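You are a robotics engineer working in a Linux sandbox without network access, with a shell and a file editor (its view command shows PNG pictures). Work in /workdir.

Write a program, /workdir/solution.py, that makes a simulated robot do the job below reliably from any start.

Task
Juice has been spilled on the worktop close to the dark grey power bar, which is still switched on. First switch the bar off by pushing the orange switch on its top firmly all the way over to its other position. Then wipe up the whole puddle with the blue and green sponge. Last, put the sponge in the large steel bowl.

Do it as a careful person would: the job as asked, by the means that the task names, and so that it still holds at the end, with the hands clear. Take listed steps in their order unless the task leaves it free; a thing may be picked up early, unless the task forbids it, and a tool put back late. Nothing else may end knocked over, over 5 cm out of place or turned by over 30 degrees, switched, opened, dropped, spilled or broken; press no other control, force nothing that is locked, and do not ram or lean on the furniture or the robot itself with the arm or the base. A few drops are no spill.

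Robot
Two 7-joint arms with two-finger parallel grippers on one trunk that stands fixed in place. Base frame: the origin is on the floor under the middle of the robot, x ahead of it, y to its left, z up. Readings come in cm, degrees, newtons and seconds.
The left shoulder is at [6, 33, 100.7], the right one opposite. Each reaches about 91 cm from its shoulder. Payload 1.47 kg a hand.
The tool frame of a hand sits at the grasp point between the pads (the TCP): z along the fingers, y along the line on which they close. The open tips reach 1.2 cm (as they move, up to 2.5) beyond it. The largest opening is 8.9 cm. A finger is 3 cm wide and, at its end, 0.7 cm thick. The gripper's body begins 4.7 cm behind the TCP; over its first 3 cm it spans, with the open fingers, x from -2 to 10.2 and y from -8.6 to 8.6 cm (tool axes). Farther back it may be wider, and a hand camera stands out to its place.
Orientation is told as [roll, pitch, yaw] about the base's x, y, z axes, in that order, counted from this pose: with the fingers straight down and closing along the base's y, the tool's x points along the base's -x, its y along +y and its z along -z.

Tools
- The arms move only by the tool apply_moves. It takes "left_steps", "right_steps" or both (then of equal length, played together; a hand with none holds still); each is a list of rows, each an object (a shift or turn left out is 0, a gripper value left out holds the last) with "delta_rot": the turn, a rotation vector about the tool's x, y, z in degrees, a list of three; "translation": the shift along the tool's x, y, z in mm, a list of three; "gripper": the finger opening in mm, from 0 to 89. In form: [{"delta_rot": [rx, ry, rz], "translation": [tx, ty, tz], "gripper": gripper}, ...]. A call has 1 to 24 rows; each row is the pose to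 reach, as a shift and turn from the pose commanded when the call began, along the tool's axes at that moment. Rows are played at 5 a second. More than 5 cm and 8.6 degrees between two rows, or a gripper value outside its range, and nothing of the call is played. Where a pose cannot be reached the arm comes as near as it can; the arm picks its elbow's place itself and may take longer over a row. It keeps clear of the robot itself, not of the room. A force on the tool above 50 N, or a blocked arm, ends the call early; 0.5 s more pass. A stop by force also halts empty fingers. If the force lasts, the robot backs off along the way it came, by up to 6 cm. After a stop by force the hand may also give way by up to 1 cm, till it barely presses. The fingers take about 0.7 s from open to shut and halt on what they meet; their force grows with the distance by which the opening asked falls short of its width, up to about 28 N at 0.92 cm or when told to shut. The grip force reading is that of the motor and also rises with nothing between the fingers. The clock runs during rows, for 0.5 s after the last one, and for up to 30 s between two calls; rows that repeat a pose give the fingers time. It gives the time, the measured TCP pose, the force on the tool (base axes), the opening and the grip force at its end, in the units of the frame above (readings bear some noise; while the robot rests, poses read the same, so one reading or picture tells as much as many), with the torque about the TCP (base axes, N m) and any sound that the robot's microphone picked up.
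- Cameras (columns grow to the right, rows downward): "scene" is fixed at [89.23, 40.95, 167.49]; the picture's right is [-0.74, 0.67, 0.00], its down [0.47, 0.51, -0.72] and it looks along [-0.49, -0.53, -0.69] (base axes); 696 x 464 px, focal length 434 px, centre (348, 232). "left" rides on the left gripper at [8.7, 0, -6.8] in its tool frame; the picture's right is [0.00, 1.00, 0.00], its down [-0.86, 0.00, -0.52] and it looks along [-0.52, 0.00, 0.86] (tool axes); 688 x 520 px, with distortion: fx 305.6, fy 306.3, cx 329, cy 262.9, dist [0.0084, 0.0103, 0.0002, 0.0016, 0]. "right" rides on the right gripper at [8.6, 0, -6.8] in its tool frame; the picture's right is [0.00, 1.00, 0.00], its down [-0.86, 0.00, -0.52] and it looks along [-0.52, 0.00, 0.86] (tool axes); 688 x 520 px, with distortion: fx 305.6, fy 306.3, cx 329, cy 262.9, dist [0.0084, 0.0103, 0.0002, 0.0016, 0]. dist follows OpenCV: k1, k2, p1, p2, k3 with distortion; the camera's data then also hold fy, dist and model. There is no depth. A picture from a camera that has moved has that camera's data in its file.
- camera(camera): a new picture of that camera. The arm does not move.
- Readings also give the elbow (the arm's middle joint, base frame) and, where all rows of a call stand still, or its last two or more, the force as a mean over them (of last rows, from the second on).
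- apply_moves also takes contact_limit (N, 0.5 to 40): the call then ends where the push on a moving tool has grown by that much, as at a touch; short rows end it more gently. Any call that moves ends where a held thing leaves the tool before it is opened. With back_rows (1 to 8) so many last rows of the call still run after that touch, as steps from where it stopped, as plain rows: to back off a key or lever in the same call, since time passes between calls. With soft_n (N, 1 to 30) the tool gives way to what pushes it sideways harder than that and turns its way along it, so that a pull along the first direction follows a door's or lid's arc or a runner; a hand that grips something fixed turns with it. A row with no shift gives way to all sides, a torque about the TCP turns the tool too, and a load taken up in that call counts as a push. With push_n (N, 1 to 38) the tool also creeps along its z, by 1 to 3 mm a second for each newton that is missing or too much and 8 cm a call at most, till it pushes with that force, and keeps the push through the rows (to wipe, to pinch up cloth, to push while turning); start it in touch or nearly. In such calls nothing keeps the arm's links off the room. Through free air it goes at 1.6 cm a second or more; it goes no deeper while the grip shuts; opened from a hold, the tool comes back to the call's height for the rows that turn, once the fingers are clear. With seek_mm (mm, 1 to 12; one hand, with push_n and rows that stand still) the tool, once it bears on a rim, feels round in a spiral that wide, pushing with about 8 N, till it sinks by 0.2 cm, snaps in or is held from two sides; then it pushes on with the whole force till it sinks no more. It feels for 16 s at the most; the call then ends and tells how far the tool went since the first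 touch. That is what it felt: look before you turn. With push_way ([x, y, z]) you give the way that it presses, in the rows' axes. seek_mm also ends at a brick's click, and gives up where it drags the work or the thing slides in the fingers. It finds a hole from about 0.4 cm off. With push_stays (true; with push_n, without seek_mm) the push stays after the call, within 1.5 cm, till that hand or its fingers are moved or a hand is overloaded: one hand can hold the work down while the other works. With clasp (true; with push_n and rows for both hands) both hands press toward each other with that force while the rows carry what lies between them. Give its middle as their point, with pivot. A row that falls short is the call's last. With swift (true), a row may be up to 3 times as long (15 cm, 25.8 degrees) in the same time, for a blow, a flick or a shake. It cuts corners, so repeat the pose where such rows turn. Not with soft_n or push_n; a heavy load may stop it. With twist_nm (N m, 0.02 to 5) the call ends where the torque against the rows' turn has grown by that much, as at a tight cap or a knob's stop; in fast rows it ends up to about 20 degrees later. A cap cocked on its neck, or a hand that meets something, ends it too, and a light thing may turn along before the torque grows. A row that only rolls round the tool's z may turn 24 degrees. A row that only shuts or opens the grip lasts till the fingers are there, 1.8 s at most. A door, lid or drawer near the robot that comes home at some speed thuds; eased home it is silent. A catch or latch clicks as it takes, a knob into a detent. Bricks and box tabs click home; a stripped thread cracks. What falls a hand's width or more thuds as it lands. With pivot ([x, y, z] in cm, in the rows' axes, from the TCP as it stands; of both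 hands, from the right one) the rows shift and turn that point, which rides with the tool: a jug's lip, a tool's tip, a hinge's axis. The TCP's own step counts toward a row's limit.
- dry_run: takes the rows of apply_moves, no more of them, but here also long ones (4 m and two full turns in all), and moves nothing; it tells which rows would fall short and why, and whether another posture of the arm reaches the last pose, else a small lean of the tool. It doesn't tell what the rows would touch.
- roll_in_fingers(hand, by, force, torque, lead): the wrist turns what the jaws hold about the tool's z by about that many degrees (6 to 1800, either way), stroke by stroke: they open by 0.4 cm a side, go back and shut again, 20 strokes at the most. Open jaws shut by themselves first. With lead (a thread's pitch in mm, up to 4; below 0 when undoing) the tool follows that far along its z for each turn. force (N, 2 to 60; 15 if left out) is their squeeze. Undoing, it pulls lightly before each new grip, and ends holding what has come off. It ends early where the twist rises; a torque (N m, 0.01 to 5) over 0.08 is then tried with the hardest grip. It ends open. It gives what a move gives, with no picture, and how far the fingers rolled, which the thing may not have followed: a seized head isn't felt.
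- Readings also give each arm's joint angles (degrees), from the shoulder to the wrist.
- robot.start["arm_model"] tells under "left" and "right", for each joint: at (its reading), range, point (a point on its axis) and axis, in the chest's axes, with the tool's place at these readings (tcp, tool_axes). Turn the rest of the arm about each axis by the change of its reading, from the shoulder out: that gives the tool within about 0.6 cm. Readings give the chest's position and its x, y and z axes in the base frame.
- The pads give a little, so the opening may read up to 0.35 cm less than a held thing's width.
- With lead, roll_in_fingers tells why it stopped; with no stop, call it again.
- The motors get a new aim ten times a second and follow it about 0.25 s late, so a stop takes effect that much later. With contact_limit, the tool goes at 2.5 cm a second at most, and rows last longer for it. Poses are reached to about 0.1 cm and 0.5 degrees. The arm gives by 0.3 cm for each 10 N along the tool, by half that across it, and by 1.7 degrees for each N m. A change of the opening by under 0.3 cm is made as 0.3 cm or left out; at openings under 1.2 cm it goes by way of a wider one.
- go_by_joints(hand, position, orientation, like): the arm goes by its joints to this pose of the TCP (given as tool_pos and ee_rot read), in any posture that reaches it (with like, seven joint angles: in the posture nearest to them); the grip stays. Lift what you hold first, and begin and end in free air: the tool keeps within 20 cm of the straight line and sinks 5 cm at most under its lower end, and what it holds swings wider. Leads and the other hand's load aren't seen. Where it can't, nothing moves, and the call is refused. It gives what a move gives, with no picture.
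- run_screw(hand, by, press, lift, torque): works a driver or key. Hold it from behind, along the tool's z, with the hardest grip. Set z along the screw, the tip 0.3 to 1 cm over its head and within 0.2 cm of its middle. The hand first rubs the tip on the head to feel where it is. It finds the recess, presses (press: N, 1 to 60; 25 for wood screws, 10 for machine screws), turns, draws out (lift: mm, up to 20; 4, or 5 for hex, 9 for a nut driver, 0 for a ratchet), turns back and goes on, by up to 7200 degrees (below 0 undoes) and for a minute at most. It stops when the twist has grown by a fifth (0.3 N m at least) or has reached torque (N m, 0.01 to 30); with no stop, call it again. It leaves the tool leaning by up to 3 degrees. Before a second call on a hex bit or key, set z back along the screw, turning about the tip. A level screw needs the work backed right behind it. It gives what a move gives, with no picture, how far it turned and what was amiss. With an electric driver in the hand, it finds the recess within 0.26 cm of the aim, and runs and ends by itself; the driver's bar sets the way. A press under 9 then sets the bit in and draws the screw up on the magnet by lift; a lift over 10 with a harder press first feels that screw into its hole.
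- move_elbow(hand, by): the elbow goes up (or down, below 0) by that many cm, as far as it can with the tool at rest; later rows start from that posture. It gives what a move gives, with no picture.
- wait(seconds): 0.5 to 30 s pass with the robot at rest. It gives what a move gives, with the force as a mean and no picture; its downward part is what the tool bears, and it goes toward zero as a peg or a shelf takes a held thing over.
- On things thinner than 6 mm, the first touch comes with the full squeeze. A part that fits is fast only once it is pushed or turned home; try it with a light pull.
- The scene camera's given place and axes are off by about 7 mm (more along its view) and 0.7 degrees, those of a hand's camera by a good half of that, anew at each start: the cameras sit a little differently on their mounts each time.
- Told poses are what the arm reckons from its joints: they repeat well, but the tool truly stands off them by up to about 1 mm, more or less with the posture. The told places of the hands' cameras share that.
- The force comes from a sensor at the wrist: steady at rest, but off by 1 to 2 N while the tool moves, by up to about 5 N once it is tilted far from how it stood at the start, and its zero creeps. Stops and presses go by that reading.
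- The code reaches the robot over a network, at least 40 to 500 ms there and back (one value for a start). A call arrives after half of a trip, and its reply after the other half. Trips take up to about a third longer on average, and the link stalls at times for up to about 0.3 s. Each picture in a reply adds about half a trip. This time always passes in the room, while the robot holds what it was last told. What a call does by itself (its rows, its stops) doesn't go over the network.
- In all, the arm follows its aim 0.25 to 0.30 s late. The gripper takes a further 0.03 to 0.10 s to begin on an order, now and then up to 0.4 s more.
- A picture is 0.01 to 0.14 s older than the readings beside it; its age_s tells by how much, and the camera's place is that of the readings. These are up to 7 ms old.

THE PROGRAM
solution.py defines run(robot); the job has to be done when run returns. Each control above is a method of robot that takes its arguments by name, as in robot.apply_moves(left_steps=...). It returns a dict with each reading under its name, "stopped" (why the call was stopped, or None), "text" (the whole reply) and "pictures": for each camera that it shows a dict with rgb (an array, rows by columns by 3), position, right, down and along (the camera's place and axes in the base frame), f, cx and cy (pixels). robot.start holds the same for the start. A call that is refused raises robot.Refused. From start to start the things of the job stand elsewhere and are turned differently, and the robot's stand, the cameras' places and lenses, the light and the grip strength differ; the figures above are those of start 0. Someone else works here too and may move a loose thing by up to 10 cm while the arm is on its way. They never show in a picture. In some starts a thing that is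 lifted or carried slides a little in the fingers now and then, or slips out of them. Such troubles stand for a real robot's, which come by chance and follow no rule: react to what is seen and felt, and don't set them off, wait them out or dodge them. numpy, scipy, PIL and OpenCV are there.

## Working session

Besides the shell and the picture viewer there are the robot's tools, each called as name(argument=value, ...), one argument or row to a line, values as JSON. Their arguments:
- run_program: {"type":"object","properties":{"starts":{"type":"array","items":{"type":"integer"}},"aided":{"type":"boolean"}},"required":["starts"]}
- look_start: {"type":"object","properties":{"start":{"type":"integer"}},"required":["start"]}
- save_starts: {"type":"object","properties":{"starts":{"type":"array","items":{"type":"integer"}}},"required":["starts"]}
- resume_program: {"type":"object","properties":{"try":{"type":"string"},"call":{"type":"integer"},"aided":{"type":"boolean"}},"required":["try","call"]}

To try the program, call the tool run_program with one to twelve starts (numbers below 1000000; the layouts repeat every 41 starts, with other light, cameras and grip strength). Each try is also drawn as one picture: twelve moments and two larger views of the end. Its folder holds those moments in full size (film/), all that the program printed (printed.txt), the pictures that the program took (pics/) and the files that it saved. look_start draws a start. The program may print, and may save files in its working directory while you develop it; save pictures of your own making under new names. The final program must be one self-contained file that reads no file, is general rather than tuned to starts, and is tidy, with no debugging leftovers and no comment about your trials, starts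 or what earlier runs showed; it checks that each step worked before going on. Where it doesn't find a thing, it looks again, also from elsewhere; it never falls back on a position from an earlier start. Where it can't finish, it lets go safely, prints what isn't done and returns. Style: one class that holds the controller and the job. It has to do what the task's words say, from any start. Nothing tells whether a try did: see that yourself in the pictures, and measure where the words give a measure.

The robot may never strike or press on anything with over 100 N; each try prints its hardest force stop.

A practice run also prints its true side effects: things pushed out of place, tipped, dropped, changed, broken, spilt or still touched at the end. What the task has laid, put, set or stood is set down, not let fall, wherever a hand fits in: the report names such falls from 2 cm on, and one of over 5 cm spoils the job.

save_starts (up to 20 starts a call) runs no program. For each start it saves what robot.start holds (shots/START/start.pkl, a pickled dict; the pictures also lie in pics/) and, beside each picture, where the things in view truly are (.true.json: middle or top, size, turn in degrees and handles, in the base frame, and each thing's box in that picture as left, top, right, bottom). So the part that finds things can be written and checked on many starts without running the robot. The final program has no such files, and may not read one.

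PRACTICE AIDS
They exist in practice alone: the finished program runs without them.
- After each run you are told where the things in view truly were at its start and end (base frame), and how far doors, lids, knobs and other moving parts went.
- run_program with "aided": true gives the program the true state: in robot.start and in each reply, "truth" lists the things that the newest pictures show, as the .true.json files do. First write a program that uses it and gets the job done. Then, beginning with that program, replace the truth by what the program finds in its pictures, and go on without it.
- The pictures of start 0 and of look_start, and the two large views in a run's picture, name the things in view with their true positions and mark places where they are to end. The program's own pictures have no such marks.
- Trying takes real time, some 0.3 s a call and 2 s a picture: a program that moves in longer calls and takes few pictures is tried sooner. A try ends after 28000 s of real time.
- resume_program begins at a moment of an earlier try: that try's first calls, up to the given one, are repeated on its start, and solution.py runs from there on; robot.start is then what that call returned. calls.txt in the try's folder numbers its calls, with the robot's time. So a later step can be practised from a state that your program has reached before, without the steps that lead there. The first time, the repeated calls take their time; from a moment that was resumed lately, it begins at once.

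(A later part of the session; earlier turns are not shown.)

View /workdir/view/b.png

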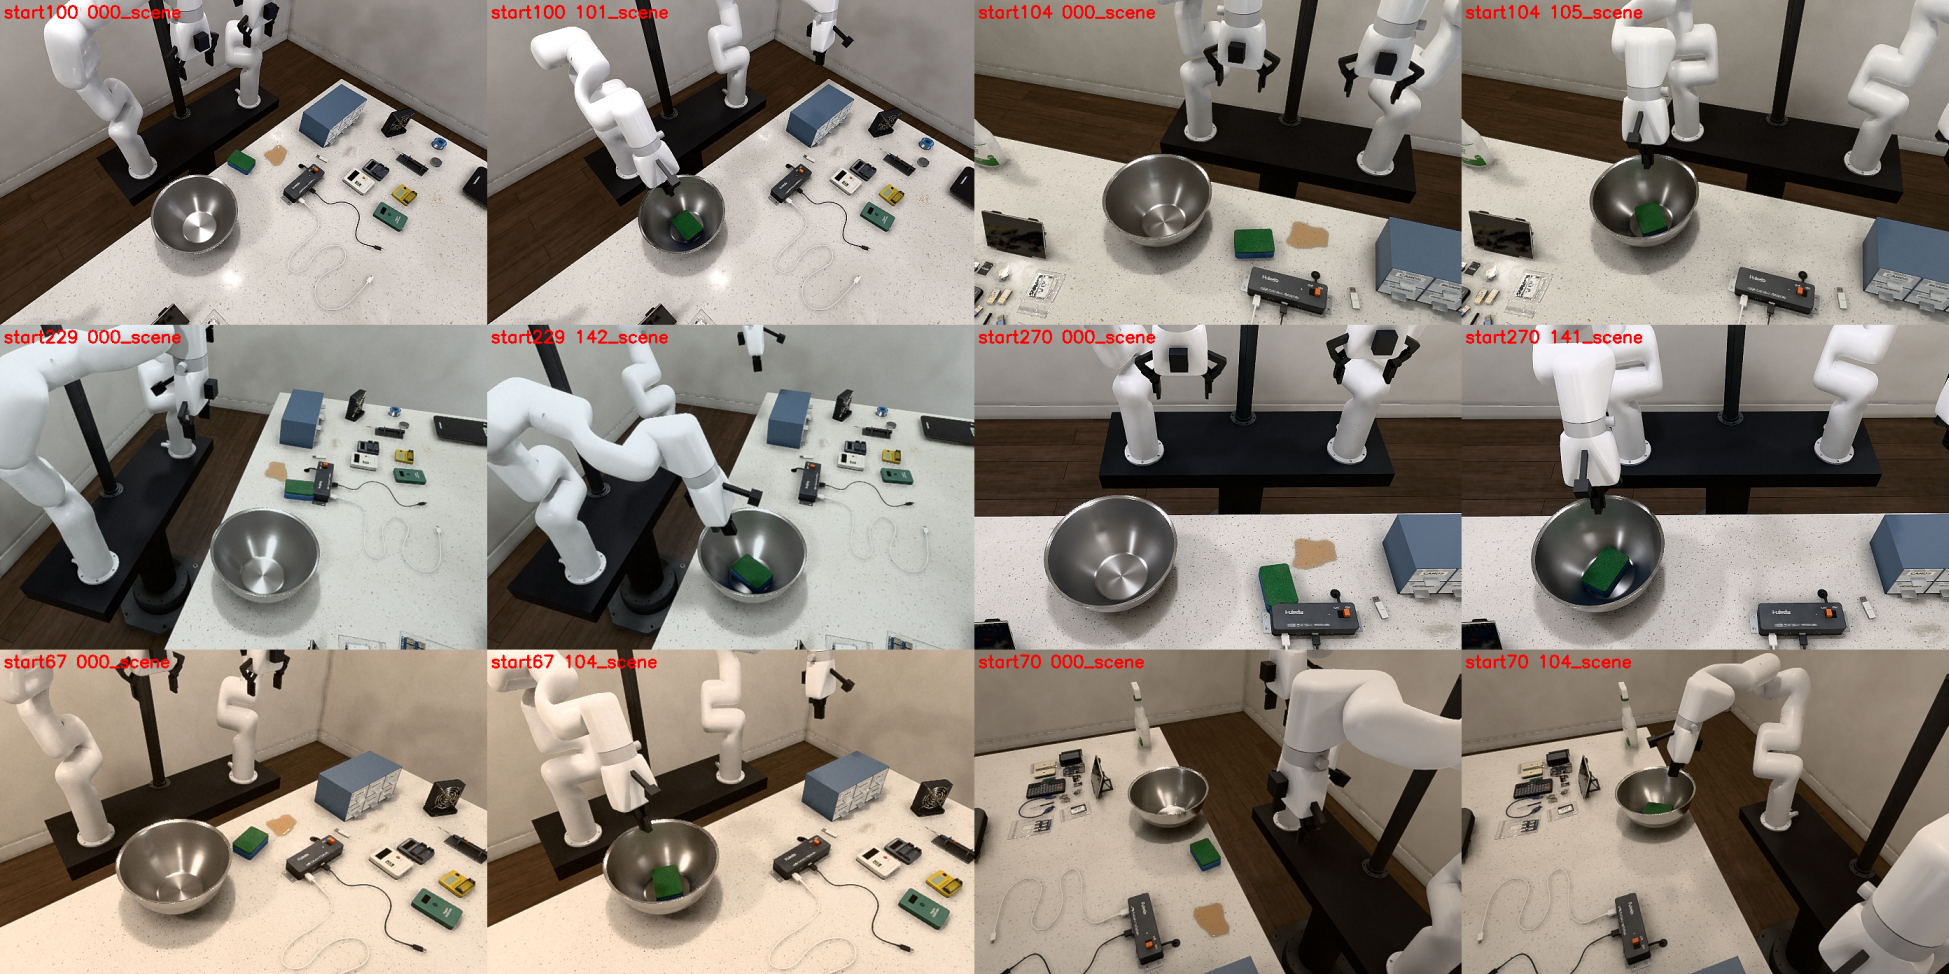

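View /workdir/view/c.png

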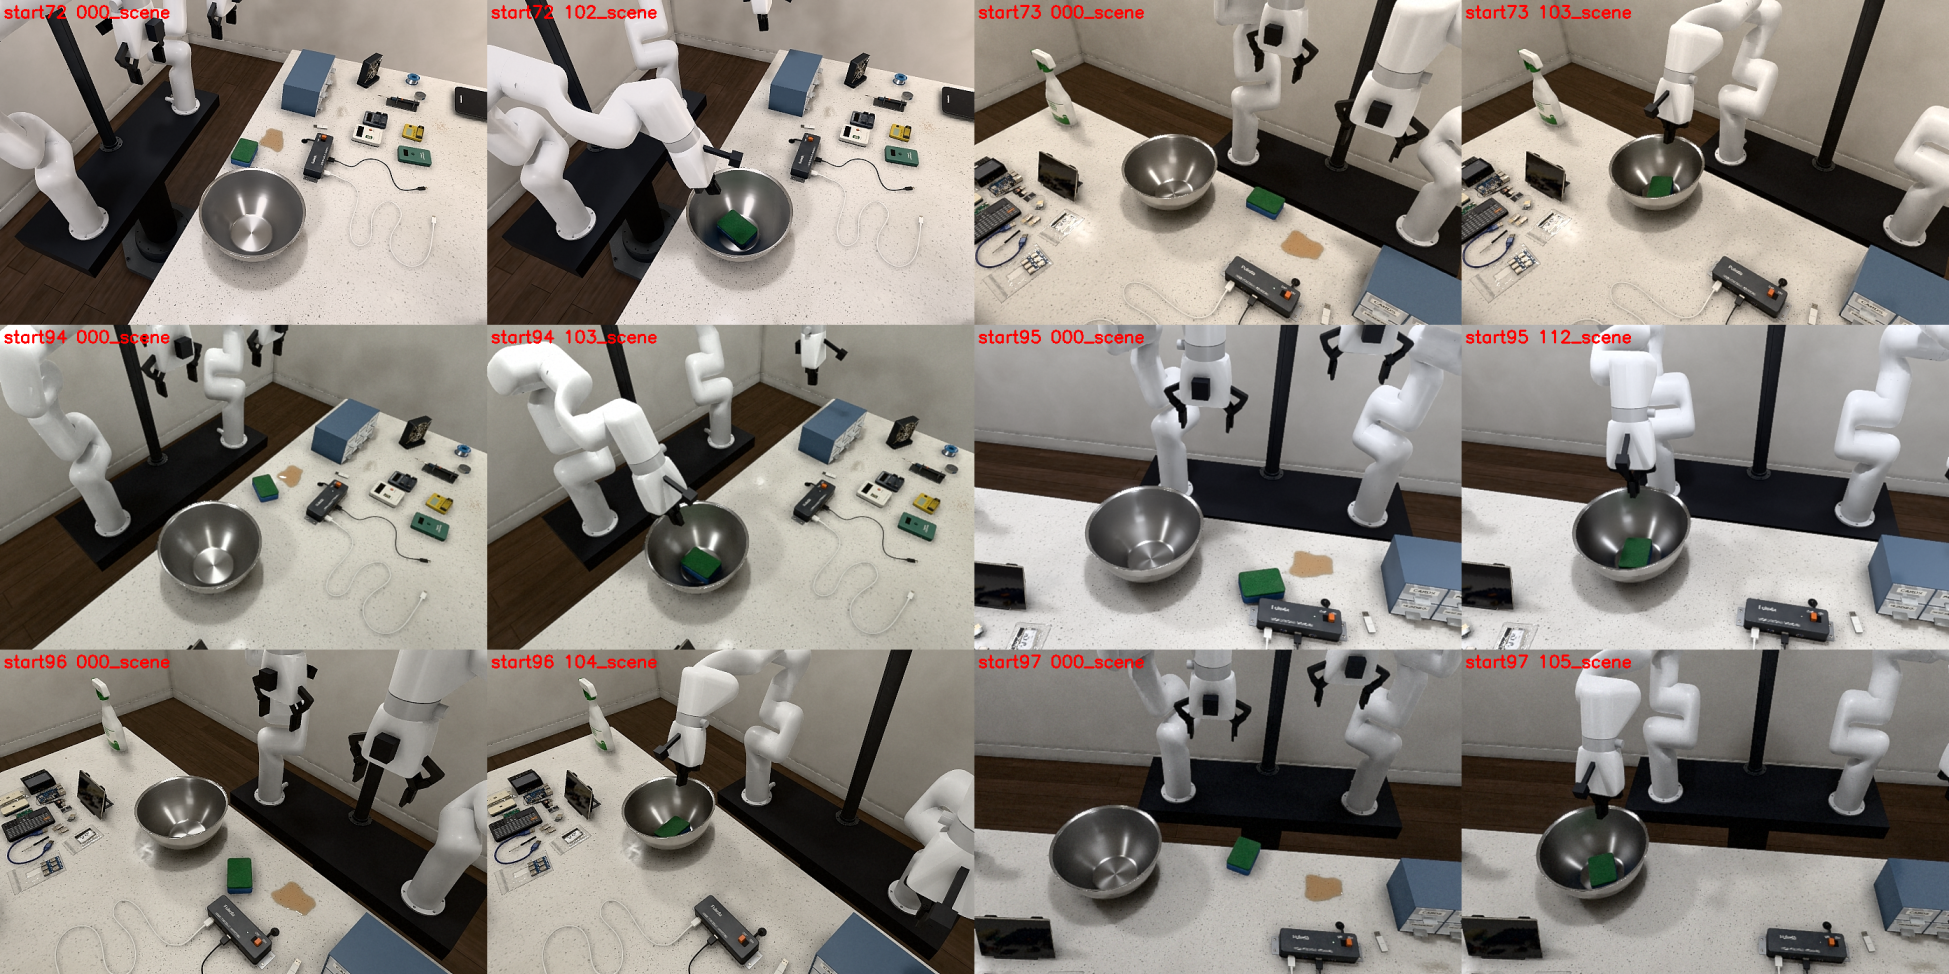

